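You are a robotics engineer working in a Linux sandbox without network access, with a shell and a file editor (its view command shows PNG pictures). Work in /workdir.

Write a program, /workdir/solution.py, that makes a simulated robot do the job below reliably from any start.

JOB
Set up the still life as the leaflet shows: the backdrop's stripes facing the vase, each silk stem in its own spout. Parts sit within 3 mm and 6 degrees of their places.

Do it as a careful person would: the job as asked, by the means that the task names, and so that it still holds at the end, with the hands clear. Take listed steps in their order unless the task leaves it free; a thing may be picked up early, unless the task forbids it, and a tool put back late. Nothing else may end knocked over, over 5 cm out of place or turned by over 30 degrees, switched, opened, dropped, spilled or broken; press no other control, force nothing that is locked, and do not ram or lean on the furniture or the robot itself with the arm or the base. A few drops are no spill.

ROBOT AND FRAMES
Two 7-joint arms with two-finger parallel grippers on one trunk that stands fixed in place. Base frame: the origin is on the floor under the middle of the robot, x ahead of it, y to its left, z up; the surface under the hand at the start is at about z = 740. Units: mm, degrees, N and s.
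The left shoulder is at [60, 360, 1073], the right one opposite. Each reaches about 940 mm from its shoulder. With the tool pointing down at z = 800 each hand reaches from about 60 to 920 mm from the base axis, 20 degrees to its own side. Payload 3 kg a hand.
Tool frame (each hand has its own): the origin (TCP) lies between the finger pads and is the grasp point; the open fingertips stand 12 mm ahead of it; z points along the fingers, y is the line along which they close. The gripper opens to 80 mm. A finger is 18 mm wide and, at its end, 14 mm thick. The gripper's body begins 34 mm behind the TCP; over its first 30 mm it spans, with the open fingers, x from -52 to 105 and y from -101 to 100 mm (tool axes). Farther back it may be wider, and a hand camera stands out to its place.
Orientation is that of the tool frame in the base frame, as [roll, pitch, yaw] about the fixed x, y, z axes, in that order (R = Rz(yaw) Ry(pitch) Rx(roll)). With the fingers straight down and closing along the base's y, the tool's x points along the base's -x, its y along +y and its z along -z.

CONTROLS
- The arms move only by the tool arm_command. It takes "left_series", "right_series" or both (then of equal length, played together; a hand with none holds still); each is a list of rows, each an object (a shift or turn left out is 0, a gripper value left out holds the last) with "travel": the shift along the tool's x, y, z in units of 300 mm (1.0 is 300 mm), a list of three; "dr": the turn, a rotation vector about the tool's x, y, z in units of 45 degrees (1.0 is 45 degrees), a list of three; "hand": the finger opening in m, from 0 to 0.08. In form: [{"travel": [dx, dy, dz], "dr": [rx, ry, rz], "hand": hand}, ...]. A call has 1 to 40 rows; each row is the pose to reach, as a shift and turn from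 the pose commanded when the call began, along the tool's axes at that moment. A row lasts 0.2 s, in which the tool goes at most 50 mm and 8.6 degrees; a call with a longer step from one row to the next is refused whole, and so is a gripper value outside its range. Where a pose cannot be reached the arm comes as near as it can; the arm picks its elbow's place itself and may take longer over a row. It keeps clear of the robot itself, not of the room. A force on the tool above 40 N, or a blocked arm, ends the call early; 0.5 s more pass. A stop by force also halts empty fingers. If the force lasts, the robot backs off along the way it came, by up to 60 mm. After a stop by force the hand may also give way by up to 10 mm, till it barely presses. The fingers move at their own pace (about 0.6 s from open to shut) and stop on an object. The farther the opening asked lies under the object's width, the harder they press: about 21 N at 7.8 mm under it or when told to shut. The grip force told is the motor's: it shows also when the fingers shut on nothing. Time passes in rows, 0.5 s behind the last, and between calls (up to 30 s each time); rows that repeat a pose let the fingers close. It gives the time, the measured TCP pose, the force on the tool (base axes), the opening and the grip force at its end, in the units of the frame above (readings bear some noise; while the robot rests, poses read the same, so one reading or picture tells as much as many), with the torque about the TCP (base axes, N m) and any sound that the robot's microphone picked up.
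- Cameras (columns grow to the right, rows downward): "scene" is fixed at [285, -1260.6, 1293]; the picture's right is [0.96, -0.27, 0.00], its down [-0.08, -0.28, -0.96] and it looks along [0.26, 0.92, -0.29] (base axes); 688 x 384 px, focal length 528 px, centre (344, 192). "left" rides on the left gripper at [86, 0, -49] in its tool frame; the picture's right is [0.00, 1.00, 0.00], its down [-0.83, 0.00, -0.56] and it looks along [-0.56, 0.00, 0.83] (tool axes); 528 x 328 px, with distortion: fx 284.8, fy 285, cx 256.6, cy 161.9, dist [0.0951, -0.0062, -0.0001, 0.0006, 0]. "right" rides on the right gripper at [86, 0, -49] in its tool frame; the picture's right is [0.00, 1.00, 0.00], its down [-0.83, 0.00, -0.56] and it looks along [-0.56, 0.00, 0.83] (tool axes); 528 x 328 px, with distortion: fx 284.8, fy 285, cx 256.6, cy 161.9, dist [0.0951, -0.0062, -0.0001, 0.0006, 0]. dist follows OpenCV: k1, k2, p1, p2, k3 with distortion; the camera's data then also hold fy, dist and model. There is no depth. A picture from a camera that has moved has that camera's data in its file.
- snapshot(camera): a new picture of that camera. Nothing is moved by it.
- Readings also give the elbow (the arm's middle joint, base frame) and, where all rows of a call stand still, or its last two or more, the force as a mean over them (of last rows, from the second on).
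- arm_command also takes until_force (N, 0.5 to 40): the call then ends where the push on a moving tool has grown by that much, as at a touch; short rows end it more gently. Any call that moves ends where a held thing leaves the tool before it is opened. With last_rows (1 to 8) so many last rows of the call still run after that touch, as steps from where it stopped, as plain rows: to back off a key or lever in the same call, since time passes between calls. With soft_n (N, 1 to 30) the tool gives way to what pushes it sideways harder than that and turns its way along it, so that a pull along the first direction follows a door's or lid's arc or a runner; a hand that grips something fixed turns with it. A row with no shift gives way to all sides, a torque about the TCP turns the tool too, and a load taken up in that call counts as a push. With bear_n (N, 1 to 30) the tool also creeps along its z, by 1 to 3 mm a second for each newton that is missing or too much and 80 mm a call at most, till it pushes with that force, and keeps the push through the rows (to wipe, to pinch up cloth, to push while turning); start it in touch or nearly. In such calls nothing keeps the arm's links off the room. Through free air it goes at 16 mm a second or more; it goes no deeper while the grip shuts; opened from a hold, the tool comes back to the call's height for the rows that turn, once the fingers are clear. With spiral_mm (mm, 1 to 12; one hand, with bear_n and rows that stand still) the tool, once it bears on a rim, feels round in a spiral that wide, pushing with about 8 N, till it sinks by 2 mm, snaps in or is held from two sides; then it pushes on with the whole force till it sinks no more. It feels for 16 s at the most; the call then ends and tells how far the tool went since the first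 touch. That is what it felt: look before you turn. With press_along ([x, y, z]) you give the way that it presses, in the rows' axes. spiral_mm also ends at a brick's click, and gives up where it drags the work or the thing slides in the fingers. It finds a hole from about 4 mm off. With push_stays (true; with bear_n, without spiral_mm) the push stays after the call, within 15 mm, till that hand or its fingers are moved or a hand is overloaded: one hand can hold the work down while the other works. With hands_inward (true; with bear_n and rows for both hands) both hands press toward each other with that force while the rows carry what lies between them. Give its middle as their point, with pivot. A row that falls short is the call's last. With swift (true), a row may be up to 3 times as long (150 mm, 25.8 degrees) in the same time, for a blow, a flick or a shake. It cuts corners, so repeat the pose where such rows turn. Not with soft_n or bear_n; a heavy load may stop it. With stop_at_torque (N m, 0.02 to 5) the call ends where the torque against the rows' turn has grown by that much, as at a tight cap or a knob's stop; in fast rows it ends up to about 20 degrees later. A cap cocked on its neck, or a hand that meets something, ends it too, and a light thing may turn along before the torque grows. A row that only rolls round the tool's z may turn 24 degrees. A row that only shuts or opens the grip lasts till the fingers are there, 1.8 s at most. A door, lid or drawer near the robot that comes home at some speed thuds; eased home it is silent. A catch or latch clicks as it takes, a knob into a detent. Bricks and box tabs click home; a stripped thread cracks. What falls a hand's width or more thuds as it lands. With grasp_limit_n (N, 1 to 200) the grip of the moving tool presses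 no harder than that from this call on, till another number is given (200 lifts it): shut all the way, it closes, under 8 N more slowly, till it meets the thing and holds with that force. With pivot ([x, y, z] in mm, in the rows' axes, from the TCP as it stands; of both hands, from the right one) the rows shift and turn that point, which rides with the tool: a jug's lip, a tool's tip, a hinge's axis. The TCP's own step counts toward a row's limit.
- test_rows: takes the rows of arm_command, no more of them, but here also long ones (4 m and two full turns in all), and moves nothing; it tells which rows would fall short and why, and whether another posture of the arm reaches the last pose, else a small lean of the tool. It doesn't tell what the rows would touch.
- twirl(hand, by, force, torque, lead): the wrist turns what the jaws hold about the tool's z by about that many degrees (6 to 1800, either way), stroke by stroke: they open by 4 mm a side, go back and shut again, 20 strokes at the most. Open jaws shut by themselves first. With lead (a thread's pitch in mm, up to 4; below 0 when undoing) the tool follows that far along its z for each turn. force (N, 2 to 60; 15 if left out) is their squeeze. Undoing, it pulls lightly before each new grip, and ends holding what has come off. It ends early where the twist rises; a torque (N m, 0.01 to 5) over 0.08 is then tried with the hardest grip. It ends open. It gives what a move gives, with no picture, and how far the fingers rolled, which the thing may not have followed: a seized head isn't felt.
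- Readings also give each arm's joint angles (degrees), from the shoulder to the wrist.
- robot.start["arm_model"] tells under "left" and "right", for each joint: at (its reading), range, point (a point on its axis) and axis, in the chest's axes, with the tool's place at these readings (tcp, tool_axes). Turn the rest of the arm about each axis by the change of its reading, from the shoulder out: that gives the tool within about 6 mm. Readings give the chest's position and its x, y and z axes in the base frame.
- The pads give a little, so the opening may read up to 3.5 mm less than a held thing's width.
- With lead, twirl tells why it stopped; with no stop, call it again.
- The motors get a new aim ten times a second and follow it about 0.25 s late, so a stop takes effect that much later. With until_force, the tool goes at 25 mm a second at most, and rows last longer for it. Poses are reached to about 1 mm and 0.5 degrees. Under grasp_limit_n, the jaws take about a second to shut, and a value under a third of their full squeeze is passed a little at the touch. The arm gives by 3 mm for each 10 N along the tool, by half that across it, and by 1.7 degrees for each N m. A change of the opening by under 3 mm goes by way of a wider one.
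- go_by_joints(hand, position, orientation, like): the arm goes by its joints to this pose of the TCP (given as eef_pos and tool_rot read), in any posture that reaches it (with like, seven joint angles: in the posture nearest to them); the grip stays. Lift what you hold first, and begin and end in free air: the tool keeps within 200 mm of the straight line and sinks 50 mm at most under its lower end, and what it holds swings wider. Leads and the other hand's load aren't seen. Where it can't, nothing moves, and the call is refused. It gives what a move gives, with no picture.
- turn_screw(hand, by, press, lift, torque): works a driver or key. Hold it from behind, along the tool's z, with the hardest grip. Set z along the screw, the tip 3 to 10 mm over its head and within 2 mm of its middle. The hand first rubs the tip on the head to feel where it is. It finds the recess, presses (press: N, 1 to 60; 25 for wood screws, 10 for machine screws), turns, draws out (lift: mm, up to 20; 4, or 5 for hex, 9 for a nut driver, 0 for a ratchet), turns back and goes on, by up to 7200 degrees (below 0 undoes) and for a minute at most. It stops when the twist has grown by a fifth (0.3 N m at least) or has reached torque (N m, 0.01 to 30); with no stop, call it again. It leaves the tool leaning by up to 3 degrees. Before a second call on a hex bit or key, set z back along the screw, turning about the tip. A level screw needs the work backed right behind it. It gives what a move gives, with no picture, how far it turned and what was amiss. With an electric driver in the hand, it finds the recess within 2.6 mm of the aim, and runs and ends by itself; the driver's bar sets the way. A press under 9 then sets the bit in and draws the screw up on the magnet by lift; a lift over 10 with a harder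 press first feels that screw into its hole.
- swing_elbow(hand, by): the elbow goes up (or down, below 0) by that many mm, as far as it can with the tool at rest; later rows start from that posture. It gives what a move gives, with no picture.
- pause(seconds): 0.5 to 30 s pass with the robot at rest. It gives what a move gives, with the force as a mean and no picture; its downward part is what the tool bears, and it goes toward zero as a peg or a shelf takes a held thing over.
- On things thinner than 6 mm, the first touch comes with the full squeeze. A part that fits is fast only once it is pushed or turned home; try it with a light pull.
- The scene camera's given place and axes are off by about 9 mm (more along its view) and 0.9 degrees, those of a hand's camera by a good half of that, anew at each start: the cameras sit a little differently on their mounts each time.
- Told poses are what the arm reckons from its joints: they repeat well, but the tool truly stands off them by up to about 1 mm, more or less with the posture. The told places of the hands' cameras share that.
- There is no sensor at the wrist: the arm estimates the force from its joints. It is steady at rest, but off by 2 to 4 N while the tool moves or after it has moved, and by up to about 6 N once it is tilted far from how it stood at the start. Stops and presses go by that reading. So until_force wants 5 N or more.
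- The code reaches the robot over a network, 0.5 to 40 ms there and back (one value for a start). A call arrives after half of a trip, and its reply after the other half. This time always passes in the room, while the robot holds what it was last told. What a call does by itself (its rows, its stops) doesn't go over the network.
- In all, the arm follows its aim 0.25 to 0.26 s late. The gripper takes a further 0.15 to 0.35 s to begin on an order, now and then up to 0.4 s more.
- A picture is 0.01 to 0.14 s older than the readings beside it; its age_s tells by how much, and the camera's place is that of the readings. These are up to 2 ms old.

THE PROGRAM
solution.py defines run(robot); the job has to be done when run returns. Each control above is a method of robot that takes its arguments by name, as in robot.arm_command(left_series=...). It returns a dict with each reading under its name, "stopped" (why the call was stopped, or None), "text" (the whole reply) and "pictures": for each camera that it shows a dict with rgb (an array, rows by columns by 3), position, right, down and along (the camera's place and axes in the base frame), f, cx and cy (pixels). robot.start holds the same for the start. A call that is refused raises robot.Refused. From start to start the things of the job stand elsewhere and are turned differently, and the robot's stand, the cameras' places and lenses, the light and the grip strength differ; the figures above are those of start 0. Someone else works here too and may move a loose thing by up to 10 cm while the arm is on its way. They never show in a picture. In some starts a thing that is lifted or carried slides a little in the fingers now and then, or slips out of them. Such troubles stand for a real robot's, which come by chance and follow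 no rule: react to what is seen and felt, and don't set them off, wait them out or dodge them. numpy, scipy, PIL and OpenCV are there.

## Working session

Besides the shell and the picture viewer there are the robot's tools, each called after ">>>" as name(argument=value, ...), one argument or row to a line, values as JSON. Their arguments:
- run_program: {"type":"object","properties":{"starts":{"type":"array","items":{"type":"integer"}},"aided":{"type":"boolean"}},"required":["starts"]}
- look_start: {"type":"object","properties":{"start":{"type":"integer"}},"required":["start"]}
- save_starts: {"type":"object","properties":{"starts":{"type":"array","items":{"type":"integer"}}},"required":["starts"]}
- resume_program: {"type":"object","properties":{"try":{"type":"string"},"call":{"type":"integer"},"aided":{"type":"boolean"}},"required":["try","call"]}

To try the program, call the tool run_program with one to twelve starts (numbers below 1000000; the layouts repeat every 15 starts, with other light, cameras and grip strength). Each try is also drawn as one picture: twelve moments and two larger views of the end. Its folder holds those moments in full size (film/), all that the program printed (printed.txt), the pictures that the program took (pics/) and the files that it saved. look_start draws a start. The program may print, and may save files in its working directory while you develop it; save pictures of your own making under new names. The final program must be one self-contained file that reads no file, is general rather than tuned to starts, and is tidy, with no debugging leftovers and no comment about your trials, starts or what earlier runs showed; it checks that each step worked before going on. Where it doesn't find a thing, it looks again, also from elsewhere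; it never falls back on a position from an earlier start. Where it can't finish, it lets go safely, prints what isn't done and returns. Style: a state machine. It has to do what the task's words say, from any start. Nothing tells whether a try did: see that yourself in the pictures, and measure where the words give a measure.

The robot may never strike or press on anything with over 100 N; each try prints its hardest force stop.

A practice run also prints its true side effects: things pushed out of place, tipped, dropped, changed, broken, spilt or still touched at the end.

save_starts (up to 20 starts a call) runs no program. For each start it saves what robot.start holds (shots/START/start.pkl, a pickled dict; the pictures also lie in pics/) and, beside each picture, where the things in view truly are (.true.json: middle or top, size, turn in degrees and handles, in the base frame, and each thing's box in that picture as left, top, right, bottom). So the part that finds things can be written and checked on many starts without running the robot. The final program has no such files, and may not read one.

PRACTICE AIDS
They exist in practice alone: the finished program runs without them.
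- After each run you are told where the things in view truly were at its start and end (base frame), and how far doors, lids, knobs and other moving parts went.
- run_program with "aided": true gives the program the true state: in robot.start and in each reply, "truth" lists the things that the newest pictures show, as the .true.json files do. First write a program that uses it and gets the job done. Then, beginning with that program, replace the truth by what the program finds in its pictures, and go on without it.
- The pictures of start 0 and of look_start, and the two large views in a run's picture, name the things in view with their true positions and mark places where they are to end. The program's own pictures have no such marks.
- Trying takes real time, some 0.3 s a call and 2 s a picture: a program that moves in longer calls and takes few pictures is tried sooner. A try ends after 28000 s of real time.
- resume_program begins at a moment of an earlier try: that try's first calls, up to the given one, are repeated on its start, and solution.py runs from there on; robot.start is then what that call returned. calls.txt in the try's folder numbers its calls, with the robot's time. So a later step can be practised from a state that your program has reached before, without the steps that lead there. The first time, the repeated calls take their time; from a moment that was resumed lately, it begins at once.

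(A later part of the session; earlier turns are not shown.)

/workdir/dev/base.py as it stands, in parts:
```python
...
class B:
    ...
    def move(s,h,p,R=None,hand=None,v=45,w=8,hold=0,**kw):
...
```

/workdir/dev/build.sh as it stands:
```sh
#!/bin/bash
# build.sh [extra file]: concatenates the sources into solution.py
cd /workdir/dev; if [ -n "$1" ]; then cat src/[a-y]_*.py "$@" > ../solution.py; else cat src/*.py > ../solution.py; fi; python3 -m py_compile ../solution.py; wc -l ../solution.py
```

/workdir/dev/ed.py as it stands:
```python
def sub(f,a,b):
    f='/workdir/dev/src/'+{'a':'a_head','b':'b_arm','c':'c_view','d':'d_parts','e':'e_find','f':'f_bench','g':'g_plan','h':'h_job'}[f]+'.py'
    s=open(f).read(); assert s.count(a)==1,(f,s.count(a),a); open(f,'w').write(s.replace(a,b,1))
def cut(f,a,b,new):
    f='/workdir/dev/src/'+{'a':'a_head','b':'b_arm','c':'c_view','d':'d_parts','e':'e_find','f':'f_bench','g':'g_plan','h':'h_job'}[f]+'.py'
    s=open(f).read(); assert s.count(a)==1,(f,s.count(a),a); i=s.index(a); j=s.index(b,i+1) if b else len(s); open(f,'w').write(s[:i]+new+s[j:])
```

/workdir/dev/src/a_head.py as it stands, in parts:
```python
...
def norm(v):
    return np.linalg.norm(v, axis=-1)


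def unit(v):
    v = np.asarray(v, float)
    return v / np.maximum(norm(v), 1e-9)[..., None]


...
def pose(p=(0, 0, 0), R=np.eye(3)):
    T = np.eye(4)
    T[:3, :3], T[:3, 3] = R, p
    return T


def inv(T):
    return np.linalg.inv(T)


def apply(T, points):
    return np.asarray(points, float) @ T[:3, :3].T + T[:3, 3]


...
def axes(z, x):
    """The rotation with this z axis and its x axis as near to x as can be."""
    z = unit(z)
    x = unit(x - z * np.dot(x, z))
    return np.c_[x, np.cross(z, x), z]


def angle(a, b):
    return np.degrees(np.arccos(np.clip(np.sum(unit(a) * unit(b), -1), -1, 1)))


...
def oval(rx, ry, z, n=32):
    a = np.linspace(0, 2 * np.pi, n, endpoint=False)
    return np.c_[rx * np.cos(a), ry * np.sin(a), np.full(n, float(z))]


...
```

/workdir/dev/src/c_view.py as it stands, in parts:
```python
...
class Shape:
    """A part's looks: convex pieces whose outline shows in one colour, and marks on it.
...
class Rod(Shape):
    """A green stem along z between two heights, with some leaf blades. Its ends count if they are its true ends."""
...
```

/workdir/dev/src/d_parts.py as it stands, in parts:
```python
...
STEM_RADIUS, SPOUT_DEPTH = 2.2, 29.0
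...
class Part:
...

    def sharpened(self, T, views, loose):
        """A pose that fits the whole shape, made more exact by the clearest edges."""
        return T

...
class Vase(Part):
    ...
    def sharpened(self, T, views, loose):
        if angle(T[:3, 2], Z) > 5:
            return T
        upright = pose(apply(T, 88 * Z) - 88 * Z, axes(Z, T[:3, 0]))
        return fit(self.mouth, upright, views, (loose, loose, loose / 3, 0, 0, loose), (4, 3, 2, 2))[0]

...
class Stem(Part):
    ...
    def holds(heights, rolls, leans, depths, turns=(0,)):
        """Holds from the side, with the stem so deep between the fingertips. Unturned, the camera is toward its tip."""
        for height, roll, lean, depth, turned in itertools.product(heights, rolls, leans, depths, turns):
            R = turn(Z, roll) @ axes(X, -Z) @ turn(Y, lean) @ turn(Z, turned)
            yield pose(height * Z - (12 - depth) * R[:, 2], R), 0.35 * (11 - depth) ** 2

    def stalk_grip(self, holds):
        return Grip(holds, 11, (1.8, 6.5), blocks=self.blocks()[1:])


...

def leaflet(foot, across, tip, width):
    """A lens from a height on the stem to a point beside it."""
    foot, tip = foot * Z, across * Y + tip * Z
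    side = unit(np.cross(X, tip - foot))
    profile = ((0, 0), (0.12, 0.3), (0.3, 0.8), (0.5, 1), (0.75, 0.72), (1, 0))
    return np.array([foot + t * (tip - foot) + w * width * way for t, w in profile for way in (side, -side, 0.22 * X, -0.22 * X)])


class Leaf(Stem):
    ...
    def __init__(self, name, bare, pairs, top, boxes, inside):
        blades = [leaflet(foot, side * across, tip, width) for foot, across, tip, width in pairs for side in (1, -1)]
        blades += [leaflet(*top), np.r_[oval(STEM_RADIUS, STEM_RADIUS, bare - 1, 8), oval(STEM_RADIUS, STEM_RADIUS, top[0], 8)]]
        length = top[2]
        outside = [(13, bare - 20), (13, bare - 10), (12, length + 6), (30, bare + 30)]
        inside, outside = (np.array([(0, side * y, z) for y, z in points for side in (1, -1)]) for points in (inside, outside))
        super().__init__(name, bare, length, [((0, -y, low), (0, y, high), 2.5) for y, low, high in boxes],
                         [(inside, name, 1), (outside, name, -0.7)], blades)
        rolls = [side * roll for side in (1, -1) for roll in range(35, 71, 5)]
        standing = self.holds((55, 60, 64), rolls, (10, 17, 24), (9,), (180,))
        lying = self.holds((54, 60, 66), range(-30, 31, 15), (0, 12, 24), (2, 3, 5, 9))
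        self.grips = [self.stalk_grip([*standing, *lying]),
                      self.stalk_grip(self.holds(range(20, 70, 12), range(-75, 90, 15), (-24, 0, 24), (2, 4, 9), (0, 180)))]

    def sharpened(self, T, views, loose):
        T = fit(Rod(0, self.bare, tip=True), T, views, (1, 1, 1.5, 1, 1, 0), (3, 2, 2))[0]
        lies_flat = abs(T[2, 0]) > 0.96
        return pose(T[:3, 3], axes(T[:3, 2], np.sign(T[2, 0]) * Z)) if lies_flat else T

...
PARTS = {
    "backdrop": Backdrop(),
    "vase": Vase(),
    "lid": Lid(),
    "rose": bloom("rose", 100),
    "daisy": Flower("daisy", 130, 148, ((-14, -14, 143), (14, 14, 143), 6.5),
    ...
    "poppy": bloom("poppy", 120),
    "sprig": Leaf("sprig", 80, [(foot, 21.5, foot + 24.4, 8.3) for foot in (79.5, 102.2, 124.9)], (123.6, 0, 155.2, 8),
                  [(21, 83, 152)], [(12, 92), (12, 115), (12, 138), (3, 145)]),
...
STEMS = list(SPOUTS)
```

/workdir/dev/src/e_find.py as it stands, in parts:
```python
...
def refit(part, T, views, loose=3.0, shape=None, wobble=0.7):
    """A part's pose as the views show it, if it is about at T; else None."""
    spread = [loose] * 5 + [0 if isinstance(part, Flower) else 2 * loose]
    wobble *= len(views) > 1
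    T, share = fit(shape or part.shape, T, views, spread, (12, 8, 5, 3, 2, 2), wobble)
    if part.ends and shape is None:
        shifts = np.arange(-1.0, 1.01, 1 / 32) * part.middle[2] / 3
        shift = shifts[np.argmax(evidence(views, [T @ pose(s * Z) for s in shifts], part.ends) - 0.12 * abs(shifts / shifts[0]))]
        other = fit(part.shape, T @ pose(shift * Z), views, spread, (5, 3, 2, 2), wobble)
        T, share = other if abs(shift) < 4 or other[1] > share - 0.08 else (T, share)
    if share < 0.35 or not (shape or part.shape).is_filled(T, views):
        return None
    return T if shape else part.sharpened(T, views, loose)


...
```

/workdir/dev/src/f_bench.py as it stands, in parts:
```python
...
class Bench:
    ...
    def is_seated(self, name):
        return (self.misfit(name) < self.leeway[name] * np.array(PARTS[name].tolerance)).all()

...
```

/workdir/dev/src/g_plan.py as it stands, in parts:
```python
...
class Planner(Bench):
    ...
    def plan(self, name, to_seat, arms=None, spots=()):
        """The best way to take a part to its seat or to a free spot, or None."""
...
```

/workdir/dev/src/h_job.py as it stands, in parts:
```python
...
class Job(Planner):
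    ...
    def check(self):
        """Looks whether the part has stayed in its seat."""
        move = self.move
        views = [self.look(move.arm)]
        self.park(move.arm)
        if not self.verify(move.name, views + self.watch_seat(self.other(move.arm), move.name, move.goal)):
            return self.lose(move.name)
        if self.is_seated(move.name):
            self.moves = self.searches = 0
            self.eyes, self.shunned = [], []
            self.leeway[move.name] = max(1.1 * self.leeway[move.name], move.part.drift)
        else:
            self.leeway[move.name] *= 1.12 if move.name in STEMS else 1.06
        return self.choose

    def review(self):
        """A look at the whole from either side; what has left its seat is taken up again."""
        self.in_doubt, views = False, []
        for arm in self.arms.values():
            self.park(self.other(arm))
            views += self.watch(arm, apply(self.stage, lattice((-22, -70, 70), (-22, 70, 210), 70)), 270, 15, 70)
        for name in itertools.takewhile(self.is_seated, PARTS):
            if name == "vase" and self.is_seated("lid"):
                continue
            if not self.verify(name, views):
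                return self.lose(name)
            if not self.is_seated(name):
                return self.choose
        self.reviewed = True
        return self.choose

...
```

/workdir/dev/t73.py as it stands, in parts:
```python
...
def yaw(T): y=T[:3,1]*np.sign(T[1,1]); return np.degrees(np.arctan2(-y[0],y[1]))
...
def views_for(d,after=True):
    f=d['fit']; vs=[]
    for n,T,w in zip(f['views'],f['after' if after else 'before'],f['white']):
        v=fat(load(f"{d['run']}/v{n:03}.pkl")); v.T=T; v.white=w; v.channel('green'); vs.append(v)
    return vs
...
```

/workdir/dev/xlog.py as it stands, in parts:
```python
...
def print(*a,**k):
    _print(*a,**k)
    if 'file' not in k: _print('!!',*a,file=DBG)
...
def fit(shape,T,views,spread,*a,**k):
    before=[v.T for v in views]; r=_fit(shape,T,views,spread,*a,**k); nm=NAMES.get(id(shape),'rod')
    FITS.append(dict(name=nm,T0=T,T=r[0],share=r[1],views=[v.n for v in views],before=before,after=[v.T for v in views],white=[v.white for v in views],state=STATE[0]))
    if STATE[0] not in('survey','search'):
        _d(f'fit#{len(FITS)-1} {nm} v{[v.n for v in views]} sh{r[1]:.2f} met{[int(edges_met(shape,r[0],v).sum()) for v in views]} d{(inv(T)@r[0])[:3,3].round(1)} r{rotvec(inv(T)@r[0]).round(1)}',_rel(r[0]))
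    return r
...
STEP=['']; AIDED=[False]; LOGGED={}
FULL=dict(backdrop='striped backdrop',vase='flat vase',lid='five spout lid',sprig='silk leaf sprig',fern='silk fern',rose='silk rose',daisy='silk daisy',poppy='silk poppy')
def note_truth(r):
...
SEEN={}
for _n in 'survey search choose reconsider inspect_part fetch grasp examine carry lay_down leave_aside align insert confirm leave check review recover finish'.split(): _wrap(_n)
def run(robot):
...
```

```bash
cd /workdir/dev; export OMP_NUM_THREADS=1; python3 - <<'E'
from ed import *
cut('d','def leaflet(foot','        outside = [(13','''def leaflet(foot, across, tip, width, bow=0.0):
    """A lens from a height on the stem to a point beside it, bowed so far toward -x."""
    foot, tip = foot * Z, across * Y + tip * Z
    side = width * unit(np.cross(X, tip - foot))
    profile = ((0, 0, 0.57), (0.1, 0.24, 0.7), (0.25, 0.72, 0.87), (0.42, 1, 1), (0.6, 0.95, 1), (0.8, 0.57, 0.92), (1, 0, 0.74))
    return np.array([foot + t * (tip - foot) + w * way - b * bow * X for t, w, b in profile for way in (side, -side, 0.8 * X, -0.8 * X)])


class Leaf(Stem):
    """Its leaflets spread along y, in pairs and with one at the top."""

    def __init__(self, name, bare, pairs, top, bow, boxes, inside):
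        pairs, length = [(foot, side * across, tip, width) for foot, across, tip, width in pairs for side in (1, -1)], top[2]
        stalk = np.concatenate([oval(STEM_RADIUS, STEM_RADIUS, z, 8) for z in (bare - 1, top[0])])
        blades = [leaflet(*blade) for blade in (*pairs, top)] + [stalk]
        self.bowed = Shape([leaflet(*blade, bow) for blade in pairs] + [leaflet(*top, bow / 2)], "green", step=3)
''')
cut('d','        lying = self.holds((54','        self.grips = [self.stalk_grip([*standing','''        lying = [(g, cost + 25) for g, cost in self.holds((54, 60, 66), range(-30, 31, 15), (0, 12, 24), (2, 3, 5, 9))]
''')
cut('d','    def sharpened(self, T, views, loose):\n        T = fit(Rod','        lies_flat','''    def sharpened(self, T, views, loose, sunk):
        """The stalk alone tells best where it is, and the leaflets, whichever way they are bowed, how it is rolled."""
        if sunk:
            fits = [fit(self.bowed, T @ twin, views, (2, 2, 2, 1, 1, 8)) for twin in self.twins]
            across = max(fits, key=lambda found: found[1])[0][:3, 0]
            T = pose(T[:3, 3], axes(T[:3, 2], across * np.sign(across @ T[:3, 0])))
        T = fit(Rod(sunk * (SPOUT_DEPTH + 2), self.bare, not sunk), T, views, (1, 1, 1.5, 1, 1, 0), (3, 2, 2))[0]
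''')
sub('d','''    def sharpened(self, T, views, loose):
        """A pose''','''    def sharpened(self, T, views, loose, sunk):
        """A pose''')
sub('d','''    def sharpened(self, T, views, loose):
        if angle''','''    def sharpened(self, T, views, loose, sunk):
        if angle''')
cut('d','    "sprig": Leaf(','}\nSTEMS','''    "sprig": Leaf("sprig", 80, [(foot, 21.9, foot + 24.7, 8) for foot in (79.8, 102.3, 124.9)], (123, 0, 155.6, 8), 2.2,
                  [(21, 83, 152)], [(12, 92), (12, 115), (12, 138), (3, 145)]),
    "fern": Leaf("fern", 82, [(82 + 58.6 * t, 23.6 - 20.1 * t + 3.7 * t * t, 94 + 59.8 * t - 4.5 * t * t, 3.4)
                              for t in np.linspace(0, 1, 9)], (140.7, 0, 159, 3), 0.4,
                 [(20, 86, 108), (12, 108, 132), (5, 132, 155)], [(7, 87), (13, 90), (9, 102), (7, 118), (3, 138)]),
''')
sub('e','    return T if shape else part.sharpened(T, views, loose)','    return part.sharpened(T, views, loose, shape is not None)')
E
cat > t77.py <<'E'
from t73 import *
import collections
name=sys.argv[1]; part=PARTS[name]; E=collections.defaultdict(list)
for d in D:
    if d['name']!=name or d['state']=='align' or not d['fit']['name'].endswith('seated'): continue
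    vs=views_for(d,False); T=refit(part,d['fit']['T0'],vs,1.5 if d['state']=='fetch' else 2,part.sunk_shape)
    if T is None: print('none',d['run']); continue
    E[d['state'],'yaw'].append((yaw(T)-d['yaw']+90)%180-90)
    if d['state']=='check':
        for k,S in (('new',T),('old',d['fit']['T'])):
            e=apply(S,part.middle)-d['stage'][:3,3]-d['centre']; E['pos',k].append(e); E['tilt',k].append(angle(S[:3,2],Z))
    else:
        g=lambda S,v:apply(inv(v)@S,60*Z)
        E['grip shift',''].append(g(T,vs[-1].T)-g(d['fit']['T'],d['fit']['after'][-1]))
for k,e in sorted(E.items()):
    e=np.array(e)
    if e.ndim>1: print(name,*k,np.median(e,0),np.std(e[norm(e)<6],0))
    else: g=e[abs(e-np.median(e))<30]; print(name,*k,len(e),np.median(g).round(1),g.std().round(1),' '.join(map(str,np.sort(e).round().astype(int))))
E
(timeout 560 python3 t77.py sprig > /tmp/a.txt 2>&1 &  timeout 560 python3 t77.py fern > /tmp/b.txt 2>&1; wait); cat /tmp/a.txt /tmp/b.txt
```

```text
sprig check yaw 46 0.9 1.1 -2 0 0 0 0 0 0 0 0 0 0 0 0 0 0 1 1 1 1 1 1 1 1 1 1 1 1 1 1 1 1 1 1 1 1 1 1 1 1 2 2 2 2 2 2 6
sprig fetch yaw 46 0.6 1.0 -4 -4 -1 -1 0 0 0 0 0 0 0 0 0 0 0 0 0 0 0 0 0 1 1 1 1 1 1 1 1 1 1 1 1 1 1 1 1 1 1 1 1 1 1 1 1 2
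sprig grip shift  [ 0.13 -0.14  0.26] [0.13 0.29 0.2 ]
sprig pos new [-0.38 -0.82  0.14] [0.74 0.81 0.55]
sprig pos old [-0.84 -1.03  0.22] [0.77 0.84 0.53]
sprig tilt new 46 39.8 0.3 39 39 39 39 39 40 40 40 40 40 40 40 40 40 40 40 40 40 40 40 40 40 40 40 40 40 40 40 40 40 40 40 40 40 40 40 40 40 40 40 40 40 40 40 40 40
sprig tilt old 46 40.0 0.3 39 39 40 40 40 40 40 40 40 40 40 40 40 40 40 40 40 40 40 40 40 40 40 40 40 40 40 40 40 40 40 40 40 40 40 40 40 40 40 40 40 40 40 40 41 41
none /workdir/runs/038_start418
fern check yaw 38 -0.5 0.7 -2 -1 -1 -1 -1 -1 -1 -1 -1 -1 -1 -1 -1 -1 -1 -1 -1 -1 -1 0 0 0 0 0 0 0 0 0 0 0 0 0 0 0 0 1 1 2
fern fetch yaw 44 -0.1 0.6 -1 -1 -1 -1 -1 0 0 0 0 0 0 0 0 0 0 0 0 0 0 0 0 0 0 0 0 0 0 0 0 0 0 0 0 0 0 0 0 0 0 1 1 2 2 2
fern grip shift  [-0.12 -0.1   0.27] [0.19 0.28 0.26]
fern pos new [-0.45  0.87  0.31] [0.68 0.72 0.37]
fern pos old [-0.85  0.88  0.47] [0.82 0.68 0.35]
fern tilt new 38 40.0 0.3 39 39 39 40 40 40 40 40 40 40 40 40 40 40 40 40 40 40 40 40 40 40 40 40 40 40 40 40 40 40 40 40 40 40 40 40 40 41
fern tilt old 38 40.1 0.3 39 39 39 40 40 40 40 40 40 40 40 40 40 40 40 40 40 40 40 40 40 40 40 40 40 40 40 40 40 40 40 40 40 40 40 40 40 40
```

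```bash
cd /workdir/dev; python3 - <<'E'
from ed import *
cut('h','        if self.is_seated(move.name):\n            self.moves = self.searches = 0','    def review','''        if not self.is_seated(move.name):
            self.leeway[move.name] *= 1.12 if move.name in STEMS else 1.06
        elif move.part.is_leaf and move.start[2, 2] < 0.6:
            return self.retake
        else:
            self.moves = self.searches = 0
            self.eyes, self.shunned = [], []
            self.leeway[move.name] = max(1.1 * self.leeway[move.name], move.part.drift)
        return self.choose

    def retake(self):
        """A leaf that was picked up lying has rolled in the fingers, so it is set straight in its spout."""
        self.amiss, self.move = self.move.name, self.plan(self.move.name, True)
        return self.inspect_part if self.move else self.choose

''')
E
sed -i 's/leave check review/leave check retake review/' xlog.py; ./build.sh xlog.py; export OMP_NUM_THREADS=1; (timeout 560 python3 t10.py 0 2 4 6 8 10 12 14 > /tmp/a.txt 2>&1 &  timeout 560 python3 t10.py 1 3 5 7 9 11 13 > /tmp/b.txt 2>&1; wait); cat /tmp/a.txt /tmp/b.txt | sed 's/ [0-9]*s / /g; s/  */ /g; s/backdrop/B/; s/ o11//g' | cut -c1-330
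```

```text
2435 ../solution.py
0 | poppy->ASIDE l 114 s37 b-0 1s[ -55. -232.] | B l 48 | vase r 58 | lid r 53 | rose r 139 s74 b10 | daisy l 94 s59 b10 | poppy r 67 s52 b10 | sprig r 163 s65 b24 | fern l 92 s65 b24 0s
2 | B l 101 | vase r 70 | lid r 58 | rose l 87 s66 b10 | daisy->ASIDE l 91 s113 b-0 2s[-32. 281.] | daisy l 144 s73 b10 | poppy r 118 s74 b10 | sprig r 145 s65 b17 | fern l 90 s65 b24 0s
4 | B l 52 | vase r 68 | lid r 58 | rose r 160 s72 b-0 | daisy l 121 s74 b10 | poppy l 247 s72 b-0 | sprig r 171 s65 b24 | fern l 102 s65 b24 0s
6 | B l 58 | vase r 53 | lid r 50 | rose l 198 s51 b-0 | daisy l 118 s74 b10 | poppy r 98 s67 b10 | sprig r 231 s61 b24 | fern l 96 s65 b24 0s
8 | lid->ASIDE r 128 0s[-147. -281.] | B r 77 | vase r 79 | lid r 53 | rose l 182 s65 b-0 | daisy l 98 s73 b10 | poppy r 89 s53 b20 | sprig r 157 s65 b24 | fern l 105 s65 b24 0s
10 | B r 80 | vase r 58 | lid r 56 | rose r 147 s51 b-0 | daisy l 124 s66 b10 | poppy r 173 s74 b10 | sprig r 158 s65 b24 | fern l 111 s65 b24 0s
12 | poppy->ASIDE l 106 s80 b12 1s[-147. -208.] | B l 106 | vase r 62 | lid r 57 | rose r 157 s60 b10 | daisy->ASIDE l 289 s117 b-12 0s[-170. 12.] | daisy l 89 s66 b10 | poppy r 68 s65 b10 | sprig r 132 s65 b24 | fern l 106 s65 b24 0s
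14 | vase->ASIDE r 25 0s[ 37. -306.] | rose->ASIDE l 135 s84 b12 3s[-101. -281.] | B l 51 | vase r 53 | lid r 54 | rose r 117 s65 b10 | daisy l 130 s74 b10 | poppy r 93 s59 b10 | sprig r 193 s65 b24 | fern l 97 s65 b24 0s
1 | B l 72 | poppy->ASIDE r 61 s53 b10 2s[-124. -232.] | vase r 47 | lid l 52 | daisy->ASIDE r 64 s73 b10 1s[-170. 12.] | rose r 138 s67 b10 | daisy l 86 s66 b10 | poppy r 69 s59 b10 | sprig r 156 s65 b24 | fern l 92 s65 b24 0s
3 | rose->ASIDE l 104 s75 b20 1s[-124. -208.] | B l 49 | vase r 53 | lid r 52 | rose r 91 s52 b10 | daisy l 93 s59 b10 | poppy->ASIDE l 178 o60 s144 b24 2s[-101. -232.] | poppy r 67 s65 b10 | sprig r 179 s65 b24 | fern l 94 s65 b24 0s
5 | poppy->ASIDE r 157 o60 s144 b24 2s[ -32. -306.] | B l 91 | vase r 62 | lid r 65 | rose r 122 s74 b10 | daisy l 100 s74 b10 | poppy r 63 s52 b10 | sprig r 138 s65 b24 | fern l 96 s65 b24 0s
7 | poppy->ASIDE l 111 s59 b10 0s[ -55. -232.] | B l 48 | vase r 62 | lid r 45 | rose r 103 s52 b10 | daisy l 190 s58 b-0 | poppy r 68 s65 b10 | sprig r 230 s61 b24 | fern l 93 s65 b24 0s
9 | B l 170 | vase r 57 | lid r 57 | fern->ASIDE l 154 s69 b24 2s[-170. -86.] | rose->ASIDE l 341 o52 s126 b8 0s[-124. -257.] | rose r 83 s52 b10 | daisy l 107 s73 b10 | poppy r 104 s67 b10 | sprig r 148 s65 b17 | fern l 281 s66 b-0 0s
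11 | poppy->ASIDE l 100 s110 b24 1s[ -78. -232.] | B l 60 | vase r 59 | lid r 54 | rose l 111 s68 b20 | daisy l 178 s53 b10 | poppy r 66 s65 b10 | sprig r 141 s65 b24 | fern l 93 s65 b24 0s
13 | B l 97 | vase r 53 | lid l 60 | rose r 140 s67 b10 | daisy l 94 s73 b10 | poppy l 185 s73 b10 | sprig r 132 s65 b24 | fern l 100 s65 b24 0s
```

>>> run_program(
  starts=[417,418,412,416,303,307,414,450,452,455,459,461],
  aided=true,
)

```text
start 417: the program ran to its end; ended at 892 s after 569 calls; force stops 0; side effects: none; picture: runs/039_start417/film.png
truly, at the start (base frame, mm): striped backdrop middle [705.0, 364.0, 877.0], turned 0.0 degrees; flat vase middle [725.0, -300.0, 796.0], turned 95.0 degrees; five spout lid middle [623.0, 14.0, 776.0], turned 71.0 degrees; silk fern middle [765.0, 250.0, 835.0], turned -90.0 degrees; silk daisy middle [831.0, 283.0, 759.0], turned 77.0 degrees; silk rose middle [576.0, 149.0, 759.0], turned 168.0 degrees; silk poppy middle [692.0, 400.0, 815.0], turned 36.0 degrees; silk leaf sprig middle [644.0, 250.0, 834.0], turned -90.0 degrees; still life stage middle [755.0, 25.0, 771.0], turned -90.0 degrees; still life board middle [705.0, 25.0, 766.0], turned -90.0 degrees
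truly, at the end (base frame, mm): striped backdrop middle [813.0, 24.0, 893.0], turned -90.0 degrees; flat vase middle [733.0, 26.0, 812.0], turned 89.0 degrees; five spout lid middle [733.0, 26.0, 871.0], turned 89.0 degrees; silk fern middle [734.0, 103.0, 928.0], turned -90.0 degrees; silk daisy middle [733.0, 67.0, 936.0], turned 141.0 degrees; silk rose middle [736.0, 26.0, 934.0], turned 4.0 degrees; silk poppy middle [734.0, -16.0, 938.0], turned 132.0 degrees; silk leaf sprig middle [732.0, -50.0, 927.0], turned -90.0 degrees
The still life is set up.
stage [755.43  24.75 767.99] calls 569 real 962

start 418: the program ran to its end; ended at 902 s after 593 calls; force stops 1, the hardest at 40 N; side effects: none; picture: runs/039_start418/film.png
truly, at the start (base frame, mm): striped backdrop middle [655.0, 315.0, 877.0], turned 0.0 degrees; flat vase middle [752.0, -376.0, 796.0], turned -151.0 degrees; five spout lid middle [582.0, -186.0, 776.0], turned -105.0 degrees; silk fern middle [715.0, 200.0, 835.0], turned -90.0 degrees; silk daisy middle [561.0, -33.0, 765.0], turned -141.0 degrees; silk rose middle [520.0, 113.0, 758.0], turned 104.0 degrees; silk poppy middle [661.0, 388.0, 753.0], turned -74.0 degrees; silk leaf sprig middle [594.0, 200.0, 834.0], turned -90.0 degrees; still life stage middle [705.0, -25.0, 771.0], turned -90.0 degrees; still life board middle [655.0, -25.0, 766.0], turned -90.0 degrees
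truly, at the end (base frame, mm): striped backdrop middle [763.0, -26.0, 893.0], turned -90.0 degrees; flat vase middle [683.0, -27.0, 812.0], turned -90.0 degrees; five spout lid middle [683.0, -27.0, 871.0], turned -90.0 degrees; silk fern middle [683.0, 50.0, 928.0], turned -89.0 degrees; silk daisy middle [683.0, 14.0, 936.0], turned 118.0 degrees; silk rose middle [679.0, -25.0, 934.0], turned 3.0 degrees; silk poppy middle [684.0, -69.0, 938.0], turned 115.0 degrees; silk leaf sprig middle [683.0, -103.0, 926.0], turned -92.0 degrees
the backdrop is not where it should be
search: the right arm was stopped on its way: stopped (right hand): the force on the tool passed its limit at 40 N (the readings are from after the stop); the commanded pose is now the measured one
The still life is set up.
stage [704.66 -25.16 768.01] calls 593 real 968

start 412: the program ran to its end; ended at 904 s after 580 calls; force stops 0; side effects: none; picture: runs/039_start412/film.png
truly, at the start (base frame, mm): striped backdrop middle [605.0, 365.0, 877.0], turned 0.0 degrees; flat vase middle [508.0, -35.0, 796.0], turned 168.0 degrees; five spout lid middle [565.0, -283.0, 776.0], turned -55.0 degrees; silk fern middle [665.0, 250.0, 835.0], turned -90.0 degrees; silk daisy middle [521.0, 318.0, 826.0], turned -12.0 degrees; silk rose middle [529.0, 131.0, 765.0], turned 90.0 degrees; silk poppy middle [819.0, 161.0, 753.0], turned 42.0 degrees; silk leaf sprig middle [544.0, 250.0, 833.0], turned -93.0 degrees; still life stage middle [655.0, 25.0, 771.0], turned -90.0 degrees; still life board middle [605.0, 25.0, 766.0], turned -90.0 degrees
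truly, at the end (base frame, mm): striped backdrop middle [713.0, 24.0, 893.0], turned -90.0 degrees; flat vase middle [633.0, 26.0, 812.0], turned 91.0 degrees; five spout lid middle [633.0, 26.0, 871.0], turned 92.0 degrees; silk fern middle [630.0, 103.0, 928.0], turned -90.0 degrees; silk daisy middle [631.0, 67.0, 935.0], turned 3.0 degrees; silk rose middle [634.0, 28.0, 934.0], turned 3.0 degrees; silk poppy middle [636.0, -17.0, 938.0], turned 85.0 degrees; silk leaf sprig middle [635.0, -50.0, 926.0], turned -86.0 degrees
the daisy has turned in the fingers
The still life is set up.
stage [654.96  25.21 768.  ] calls 580 real 998

start 416: the program ran to its end; ended at 940 s after 629 calls; force stops 0; side effects: none; picture: runs/039_start416/film.png
truly, at the start (base frame, mm): striped backdrop middle [655.0, 365.0, 877.0], turned 0.0 degrees; flat vase middle [491.0, -34.0, 796.0], turned -103.0 degrees; five spout lid middle [581.0, -301.0, 776.0], turned -127.0 degrees; silk fern middle [715.0, 250.0, 835.0], turned -90.0 degrees; silk daisy middle [497.0, 279.0, 759.0], turned 139.0 degrees; silk rose middle [562.0, 186.0, 765.0], turned -179.0 degrees; silk poppy middle [828.0, 210.0, 759.0], turned -7.0 degrees; silk leaf sprig middle [594.0, 250.0, 834.0], turned -90.0 degrees; still life stage middle [705.0, 25.0, 771.0], turned -90.0 degrees; still life board middle [655.0, 25.0, 766.0], turned -90.0 degrees
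truly, at the end (base frame, mm): striped backdrop middle [763.0, 24.0, 893.0], turned -90.0 degrees; flat vase middle [683.0, 25.0, 812.0], turned -91.0 degrees; five spout lid middle [683.0, 25.0, 871.0], turned 89.0 degrees; silk fern middle [683.0, 102.0, 928.0], turned -92.0 degrees; silk daisy middle [684.0, 66.0, 936.0], turned 123.0 degrees; silk rose middle [682.0, 21.0, 934.0], turned 4.0 degrees; silk poppy middle [684.0, -17.0, 938.0], turned 90.0 degrees; silk leaf sprig middle [682.0, -51.0, 926.0], turned -85.0 degrees
the poppy is not where it should be
insert: the fern does not go in
The still life is set up.
stage [704.67  25.06 768.07] calls 629 real 1053

start 303: the program ran to its end; ended at 1043 s after 700 calls; force stops 0; side effects: none; picture: runs/039_start303/film.png
truly, at the start (base frame, mm): striped backdrop middle [605.0, 365.0, 877.0], turned 0.0 degrees; flat vase middle [651.0, -301.0, 796.0], turned 97.0 degrees; five spout lid middle [488.0, -308.0, 776.0], turned -138.0 degrees; silk fern middle [665.0, 250.0, 835.0], turned -90.0 degrees; silk daisy middle [432.0, 173.0, 754.0], turned 110.0 degrees; silk rose middle [783.0, 209.0, 757.0], turned -31.0 degrees; silk poppy middle [610.0, 288.0, 766.0], turned -63.0 degrees; silk leaf sprig middle [544.0, 250.0, 834.0], turned -90.0 degrees; still life stage middle [655.0, 25.0, 771.0], turned -90.0 degrees; still life board middle [605.0, 25.0, 766.0], turned -90.0 degrees
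truly, at the end (base frame, mm): striped backdrop middle [713.0, 24.0, 893.0], turned -90.0 degrees; flat vase middle [633.0, 24.0, 812.0], turned 90.0 degrees; five spout lid middle [632.0, 23.0, 871.0], turned 91.0 degrees; silk fern middle [631.0, 100.0, 928.0], turned -82.0 degrees; silk daisy middle [631.0, 64.0, 935.0], turned 106.0 degrees; silk rose middle [636.0, 26.0, 934.0], turned 139.0 degrees; silk poppy middle [633.0, -20.0, 937.0], turned 2.0 degrees; silk leaf sprig middle [634.0, -53.0, 927.0], turned -92.0 degrees
align: the daisy is not to be made out in the hand
The still life is set up.
stage [655.02  24.86 768.01] calls 700 real 1127

start 307: the program ran to its end; ended at 1007 s after 675 calls; force stops 0; side effects: none; picture: runs/039_start307/film.png
truly, at the start (base frame, mm): striped backdrop middle [605.0, 365.0, 877.0], turned 0.0 degrees; flat vase middle [508.0, -35.0, 796.0], turned 168.0 degrees; five spout lid middle [565.0, -283.0, 776.0], turned -55.0 degrees; silk fern middle [665.0, 250.0, 835.0], turned -90.0 degrees; silk daisy middle [521.0, 318.0, 826.0], turned -12.0 degrees; silk rose middle [529.0, 131.0, 765.0], turned 90.0 degrees; silk poppy middle [819.0, 161.0, 753.0], turned 42.0 degrees; silk leaf sprig middle [544.0, 250.0, 833.0], turned -93.0 degrees; still life stage middle [655.0, 25.0, 771.0], turned -90.0 degrees; still life board middle [605.0, 25.0, 766.0], turned -90.0 degrees; flower leaflet middle [937.0, -219.0, 873.0], turned -88.0 degrees
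truly, at the end (base frame, mm): striped backdrop middle [713.0, 26.0, 893.0], turned -90.0 degrees; flat vase middle [632.0, 24.0, 812.0], turned 91.0 degrees; five spout lid middle [633.0, 23.0, 871.0], turned 91.0 degrees; silk fern middle [631.0, 100.0, 928.0], turned -86.0 degrees; silk daisy middle [632.0, 65.0, 935.0], turned 21.0 degrees; silk rose middle [628.0, 24.0, 934.0], turned 4.0 degrees; silk poppy middle [634.0, -19.0, 938.0], turned 96.0 degrees; silk leaf sprig middle [634.0, -53.0, 927.0], turned -90.0 degrees
The still life is set up.
stage [655.36  25.85 767.99] calls 675 real 1077

start 414: the program ran to its end; ended at 800 s after 485 calls; force stops 0; side effects: none; picture: runs/039_start414/film.png
truly, at the start (base frame, mm): striped backdrop middle [705.0, 265.0, 877.0], turned 0.0 degrees; flat vase middle [624.0, -122.0, 796.0], turned 84.0 degrees; five spout lid middle [723.0, -298.0, 776.0], turned 142.0 degrees; silk fern middle [765.0, 150.0, 835.0], turned -90.0 degrees; silk daisy middle [555.0, -52.0, 762.0], turned -67.0 degrees; silk rose middle [887.0, 82.0, 758.0], turned 166.0 degrees; silk poppy middle [576.0, 57.0, 762.0], turned 7.0 degrees; silk leaf sprig middle [644.0, 150.0, 834.0], turned -90.0 degrees; still life board middle [705.0, -75.0, 766.0], turned -90.0 degrees; still life stage middle [755.0, -75.0, 771.0], turned -90.0 degrees
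truly, at the end (base frame, mm): striped backdrop middle [813.0, -74.0, 893.0], turned -90.0 degrees; flat vase middle [733.0, -75.0, 812.0], turned 90.0 degrees; five spout lid middle [733.0, -75.0, 871.0], turned 90.0 degrees; silk fern middle [628.0, -212.0, 754.0], turned 168.0 degrees; silk daisy middle [555.0, -52.0, 762.0], turned -68.0 degrees; silk rose middle [939.0, 39.0, 753.0], turned 24.0 degrees; silk poppy middle [576.0, 57.0, 762.0], turned 7.0 degrees; silk leaf sprig middle [644.0, 150.0, 834.0], turned -90.0 degrees
grasp: the rose does not come along: stopped in row 6 (left hand): the held thing left the tool; the commanded pose is now the measured one
the rose is not where it should be
no way is found to take the rose
the rose is not where it should be
no way is found to take the rose
the rose is not where it should be
no way is found to take the rose
the rose is not where it should be
no way is found to take the rose
the rose is not where it should be
no way is found to take the rose
the rose is not where it should be
no way is found to take the rose
the rose is not where it should be
no way is found to take the rose
the rose is not where it should be
no way is found to take the rose
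the rose is not where it should be
no way is found to take the rose
the rose is not where it should be
no way is found to take the rose
the rose is not where it should be
no way is found to take the rose
the rose is not where it should be
no way is found to take the rose
the rose is not where it should be
no way is found to take the rose
the rose is not where it should be
no way is found to take the rose
the rose is not where it should be
no way is found to take the rose
the rose is not where it should be
no way is found to take the rose
the rose is not where it should be
no way is found to take the rose
the rose is not where it should be
no way is found to take the rose
the rose is not where it should be
Not in place: rose, daisy, poppy, sprig, fern
stage [754.91 -74.66 768.02] calls 485 real 814

start 450: the program ran to its end; ended at 1024 s after 658 calls; force stops 0; side effects: none; picture: runs/039_start450/film.png
truly, at the start (base frame, mm): striped backdrop middle [605.0, 315.0, 877.0], turned 0.0 degrees; flat vase middle [483.0, -76.0, 796.0], turned 134.0 degrees; five spout lid middle [530.0, -335.0, 776.0], turned -21.0 degrees; silk fern middle [665.0, 200.0, 835.0], turned -90.0 degrees; silk daisy middle [433.0, 67.0, 754.0], turned 86.0 degrees; silk rose middle [448.0, 132.0, 759.0], turned 4.0 degrees; silk poppy middle [823.0, 125.0, 753.0], turned 149.0 degrees; silk leaf sprig middle [544.0, 200.0, 834.0], turned -90.0 degrees; still life board middle [605.0, -25.0, 766.0], turned -90.0 degrees; still life stage middle [655.0, -25.0, 771.0], turned -90.0 degrees
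truly, at the end (base frame, mm): striped backdrop middle [710.0, -25.0, 893.0], turned -90.0 degrees; flat vase middle [633.0, -26.0, 812.0], turned 91.0 degrees; five spout lid middle [632.0, -26.0, 871.0], turned 91.0 degrees; silk fern middle [630.0, 51.0, 928.0], turned -86.0 degrees; silk daisy middle [630.0, 15.0, 935.0], turned 106.0 degrees; silk rose middle [632.0, -31.0, 934.0], turned 50.0 degrees; silk poppy middle [633.0, -69.0, 937.0], turned 60.0 degrees; silk leaf sprig middle [634.0, -102.0, 927.0], turned -87.0 degrees
grasp: the lid does not come along: stopped in row 6 (right hand): the held thing left the tool; the commanded pose is now the measured one
the lid is not where it should be
examine: the right arm was stopped on its way: stopped (right hand): the held thing left the tool; the commanded pose is now the measured one
the poppy is not where it should be
Only roughly in place: vase
stage [654.39 -24.73 767.97] calls 658 real 1104

start 452: the program ran to its end; ended at 821 s after 537 calls; force stops 0; side effects: none; picture: runs/039_start452/film.png
truly, at the start (base frame, mm): striped backdrop middle [705.0, 365.0, 877.0], turned 0.0 degrees; flat vase middle [769.0, -263.0, 796.0], turned 178.0 degrees; five spout lid middle [544.0, -181.0, 776.0], turned -120.0 degrees; silk fern middle [765.0, 250.0, 835.0], turned -90.0 degrees; silk daisy middle [569.0, 177.0, 759.0], turned -36.0 degrees; silk rose middle [587.0, 4.0, 765.0], turned -140.0 degrees; silk poppy middle [587.0, 74.0, 758.0], turned -179.0 degrees; silk leaf sprig middle [644.0, 250.0, 834.0], turned -90.0 degrees; still life stage middle [755.0, 25.0, 771.0], turned -90.0 degrees; still life board middle [705.0, 25.0, 766.0], turned -90.0 degrees
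truly, at the end (base frame, mm): striped backdrop middle [813.0, 26.0, 893.0], turned -90.0 degrees; flat vase middle [733.0, 24.0, 812.0], turned 88.0 degrees; five spout lid middle [733.0, 24.0, 871.0], turned 88.0 degrees; silk fern middle [735.0, 101.0, 928.0], turned -94.0 degrees; silk daisy middle [733.0, 65.0, 936.0], turned 141.0 degrees; silk rose middle [728.0, 24.0, 934.0], turned -4.0 degrees; silk poppy middle [731.0, -19.0, 937.0], turned -6.0 degrees; silk leaf sprig middle [730.0, -52.0, 926.0], turned -87.0 degrees
The still life is set up.
stage [755.01  25.1  768.04] calls 537 real 903

start 455: the program ran to its end; ended at 946 s after 616 calls; force stops 0; side effects: none; picture: runs/039_start455/film.png
truly, at the start (base frame, mm): striped backdrop middle [655.0, 265.0, 877.0], turned 0.0 degrees; flat vase middle [504.0, -232.0, 796.0], turned 19.0 degrees; five spout lid middle [469.0, -123.0, 771.0], turned -68.0 degrees; silk fern middle [715.0, 150.0, 835.0], turned -90.0 degrees; silk daisy middle [487.0, 6.0, 759.0], turned 179.0 degrees; silk rose middle [581.0, 0.0, 765.0], turned 71.0 degrees; silk poppy middle [848.0, -22.0, 759.0], turned -12.0 degrees; silk leaf sprig middle [594.0, 150.0, 834.0], turned -90.0 degrees; still life stage middle [705.0, -75.0, 771.0], turned -90.0 degrees; still life board middle [655.0, -75.0, 766.0], turned -90.0 degrees
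truly, at the end (base frame, mm): striped backdrop middle [763.0, -74.0, 893.0], turned -90.0 degrees; flat vase middle [683.0, -75.0, 812.0], turned 90.0 degrees; five spout lid middle [683.0, -75.0, 871.0], turned 90.0 degrees; silk fern middle [683.0, 2.0, 928.0], turned -93.0 degrees; silk daisy middle [683.0, -34.0, 935.0], turned -160.0 degrees; silk rose middle [678.0, -75.0, 934.0], turned 8.0 degrees; silk poppy middle [683.0, -118.0, 938.0], turned 77.0 degrees; silk leaf sprig middle [683.0, -151.0, 927.0], turned -90.0 degrees
insert: the vase does not go in
the fern is not where it should be
The still life is set up.
stage [705.86 -74.83 768.02] calls 616 real 1054

start 459: the program ran to its end; ended at 933 s after 615 calls; force stops 0; side effects: none; picture: runs/039_start459/film.png
truly, at the start (base frame, mm): striped backdrop middle [705.0, 265.0, 877.0], turned 0.0 degrees; flat vase middle [624.0, -122.0, 796.0], turned 84.0 degrees; five spout lid middle [723.0, -298.0, 776.0], turned 142.0 degrees; silk fern middle [765.0, 150.0, 835.0], turned -90.0 degrees; silk daisy middle [555.0, -52.0, 762.0], turned -67.0 degrees; silk rose middle [887.0, 81.0, 758.0], turned 166.0 degrees; silk poppy middle [576.0, 57.0, 762.0], turned 7.0 degrees; silk leaf sprig middle [644.0, 150.0, 834.0], turned -90.0 degrees; still life board middle [705.0, -75.0, 766.0], turned -90.0 degrees; still life stage middle [755.0, -75.0, 771.0], turned -90.0 degrees
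truly, at the end (base frame, mm): striped backdrop middle [813.0, -74.0, 893.0], turned -90.0 degrees; flat vase middle [733.0, -76.0, 812.0], turned 90.0 degrees; five spout lid middle [734.0, -76.0, 871.0], turned 91.0 degrees; silk fern middle [733.0, 1.0, 928.0], turned 90.0 degrees; silk daisy middle [734.0, -34.0, 935.0], turned -157.0 degrees; silk rose middle [732.0, -74.0, 934.0], turned 116.0 degrees; silk poppy middle [734.0, -118.0, 937.0], turned -12.0 degrees; silk leaf sprig middle [735.0, -152.0, 927.0], turned -88.0 degrees
the fern is not where it should be
The still life is set up.
stage [754.86 -75.44 768.02] calls 615 real 1041

start 461: the program ran to its end; ended at 1022 s after 686 calls; force stops 0; side effects: none; picture: runs/039_start461/film.png
truly, at the start (base frame, mm): striped backdrop middle [655.0, 365.0, 877.0], turned 0.0 degrees; flat vase middle [491.0, -34.0, 796.0], turned -103.0 degrees; five spout lid middle [581.0, -301.0, 776.0], turned -127.0 degrees; silk fern middle [715.0, 250.0, 835.0], turned -90.0 degrees; silk daisy middle [497.0, 279.0, 759.0], turned 139.0 degrees; silk rose middle [562.0, 186.0, 765.0], turned -179.0 degrees; silk poppy middle [828.0, 210.0, 759.0], turned -7.0 degrees; silk leaf sprig middle [594.0, 250.0, 834.0], turned -90.0 degrees; still life board middle [655.0, 25.0, 766.0], turned -90.0 degrees; still life stage middle [705.0, 25.0, 771.0], turned -90.0 degrees
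truly, at the end (base frame, mm): striped backdrop middle [763.0, 26.0, 893.0], turned -90.0 degrees; flat vase middle [683.0, 25.0, 812.0], turned -91.0 degrees; five spout lid middle [683.0, 25.0, 871.0], turned 89.0 degrees; silk fern middle [684.0, 102.0, 928.0], turned -89.0 degrees; silk daisy middle [684.0, 67.0, 935.0], turned -167.0 degrees; silk rose middle [679.0, 25.0, 934.0], turned 6.0 degrees; silk poppy middle [683.0, -17.0, 938.0], turned 92.0 degrees; silk leaf sprig middle [682.0, -51.0, 927.0], turned -90.0 degrees
the daisy has turned in the fingers
the poppy is not where it should be
The still life is set up.
stage [704.89  25.91 767.98] calls 686 real 1082
```

```bash
cd /workdir/dev; ./lg 039_start418 'inspect_part.*backdrop' 40 190
```

```text
inspect_part #67 t91 r117 cpu12 backdrop left seat c97 o44 hold[0. 60. 228.] z[0. 0. -1.]
 . view 20 left az50 el40 eye [-189. 184. 343.]
 . view 21 left az125 el40 eye [67. 167. 341.]
 . fit#27 backdrop_seated v[20, 21] sh0.79 met[175, 172] d[-0.9 -2.4 0.7] r[-0.4 -0.2 -0.1] [-49.3 334.9 -15.6] z[-0. 0.04 1.] y[-1. -0. -0.]
fetch #74 t115 r136 cpu12 backdrop left seat c96 o44 hold[0. 60. 228.] z[0. 0. -1.]
 . #75 cmd left rows5 op44.1 F[-3.3, -2.5, 0.2] 
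 . #76 swing left to err6 extra+0.1 op44.1 
 . view 22 left az-0 el56 eye [-191. 294. 306.]
 . fit#28 backdrop_seated v[20, 21, 22] sh0.79 met[187, 166, 61] d[0.5 0.5 0.] r[-0.1 -0.1 -0.2] [-49.8 335.4 -15.5] z[-0. 0.04 1.] y[-1. 0. -0.]
grasp #78 t123 r143 cpu13 
 . #79 cmd left rows6 op44.1 F[-2.3, -3.3, 0.6] 
 . #80 cmd left rows9 op44.1 F[-3.8, -3.3, -0.1] 
 . #81 cmd left rows5 op2.9 F[-2.3, -4.2, -1.4] 
 . #82 cmd left rows6 op2.9 F[-1.3, -2.2, -3.3] 
examine #82 t131 r153 cpu13 
carry #82 t131 r153 cpu13 backdrop left seat c96 o44 hold[-0. 60.2 227.8] z[-0. 0. -1.]
 . #83 swing left to [59. 281. 203.] err0 extra+0.2 op2.9 
 . #84 swing left to [128. 224. 221.] err1 extra+0.2 op2.9 
 . #85 swing left to [59. 2. 197.] err1 extra-0.0 op2.9 
align #85 t136 r162 cpu13 
 . view 23 right az30 el24 eye [-185. -135. 211.]
 . view 24 right az-21 el25 eye [-206. 91. 209.]
 . view 25 left az-90 el54 eye [62. 148. 339.]
 . fit#29 stage v[23, 24, 25] sh0.85 met[284, 281, 196] d[-0. 0. 0.] r[0. 0. -0.] [-0. 0. 0.] z[0. -0. 1.] y[0. 1. 0.]
 . fit#30 backdrop v[23, 24, 25] sh0.67 met[111, 120, 0] d[-0.2 -2.4 -0.8] r[0.1 0.2 0.5] [57.3 -4.7 72.7] z[0.01 0.03 1.] y[-0.01 1. -0.03]
 . fit#31 backdrop v[23, 24, 25] sh0.69 met[113, 121, 0] d[-0. -0.1 -1.2] r[-0.1 0. 0.] [57.3 -4.8 72.8] z[0.01 0.03 1.] y[-0.01 1. -0.03]
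 . #94 cmd left rows13 op2.9 F[-1.8, -2.5, -2.0] 
 . view 26 right az-21 el25 eye [-206. 91. 209.]
 . view 27 left az-90 el54 eye [62. 150. 299.]
 . fit#32 stage v[26, 27] sh0.79 met[276, 204] d[-0. -0. 0.] r[0. 0. 0.] [-0. -0. 0.] z[0. -0. 1.] y[-0. 1. 0.]
 . fit#33 backdrop v[26, 27, 23] sh0.72 met[161, 0, 110] d[-0.2 0. 0.2] r[-0.1 0. -0.2] [59.5 -3.6 33.9] z[-0.01 0.04 1.] y[0. 1. -0.04]
 . fit#34 backdrop v[26, 27, 23] sh0.73 met[164, 0, 111] d[-0.1 -0. -1.2] r[-0. 0. -0.] [59.4 -3.7 34.] z[-0.01 0.04 1.] y[0. 1. -0.04]
insert #96 t153 r189 cpu17 backdrop left seat c96 o44 hold[0.3 62.6 228.2] z[0. 0. -1.]
 . #97 cmd left rows11 op2.9 F[-1.2, -3.7, 0.1] 
 . #98 cmd left rows6 op2.9 F[-1.5, -2.4, -0.5] 
 . #99 cmd left rows8 op2.9 F[-1.5, -4.0, -0.8] 
 . #100 cmd left rows7 op2.9 F[-1.2, -2.2, -3.6] 
 . #101 cmd left rows9 op2.9 F[-1.0, -3.6, 1.3] 
leave #101 t164 r207 cpu17 
 . #103 cmd left rows3 op2.9 F[-0.6, -2.6, -0.5] T[58.3 0.2 125.] yaw-90 B[57.8 -0.4 125.2] yaw-90 
```

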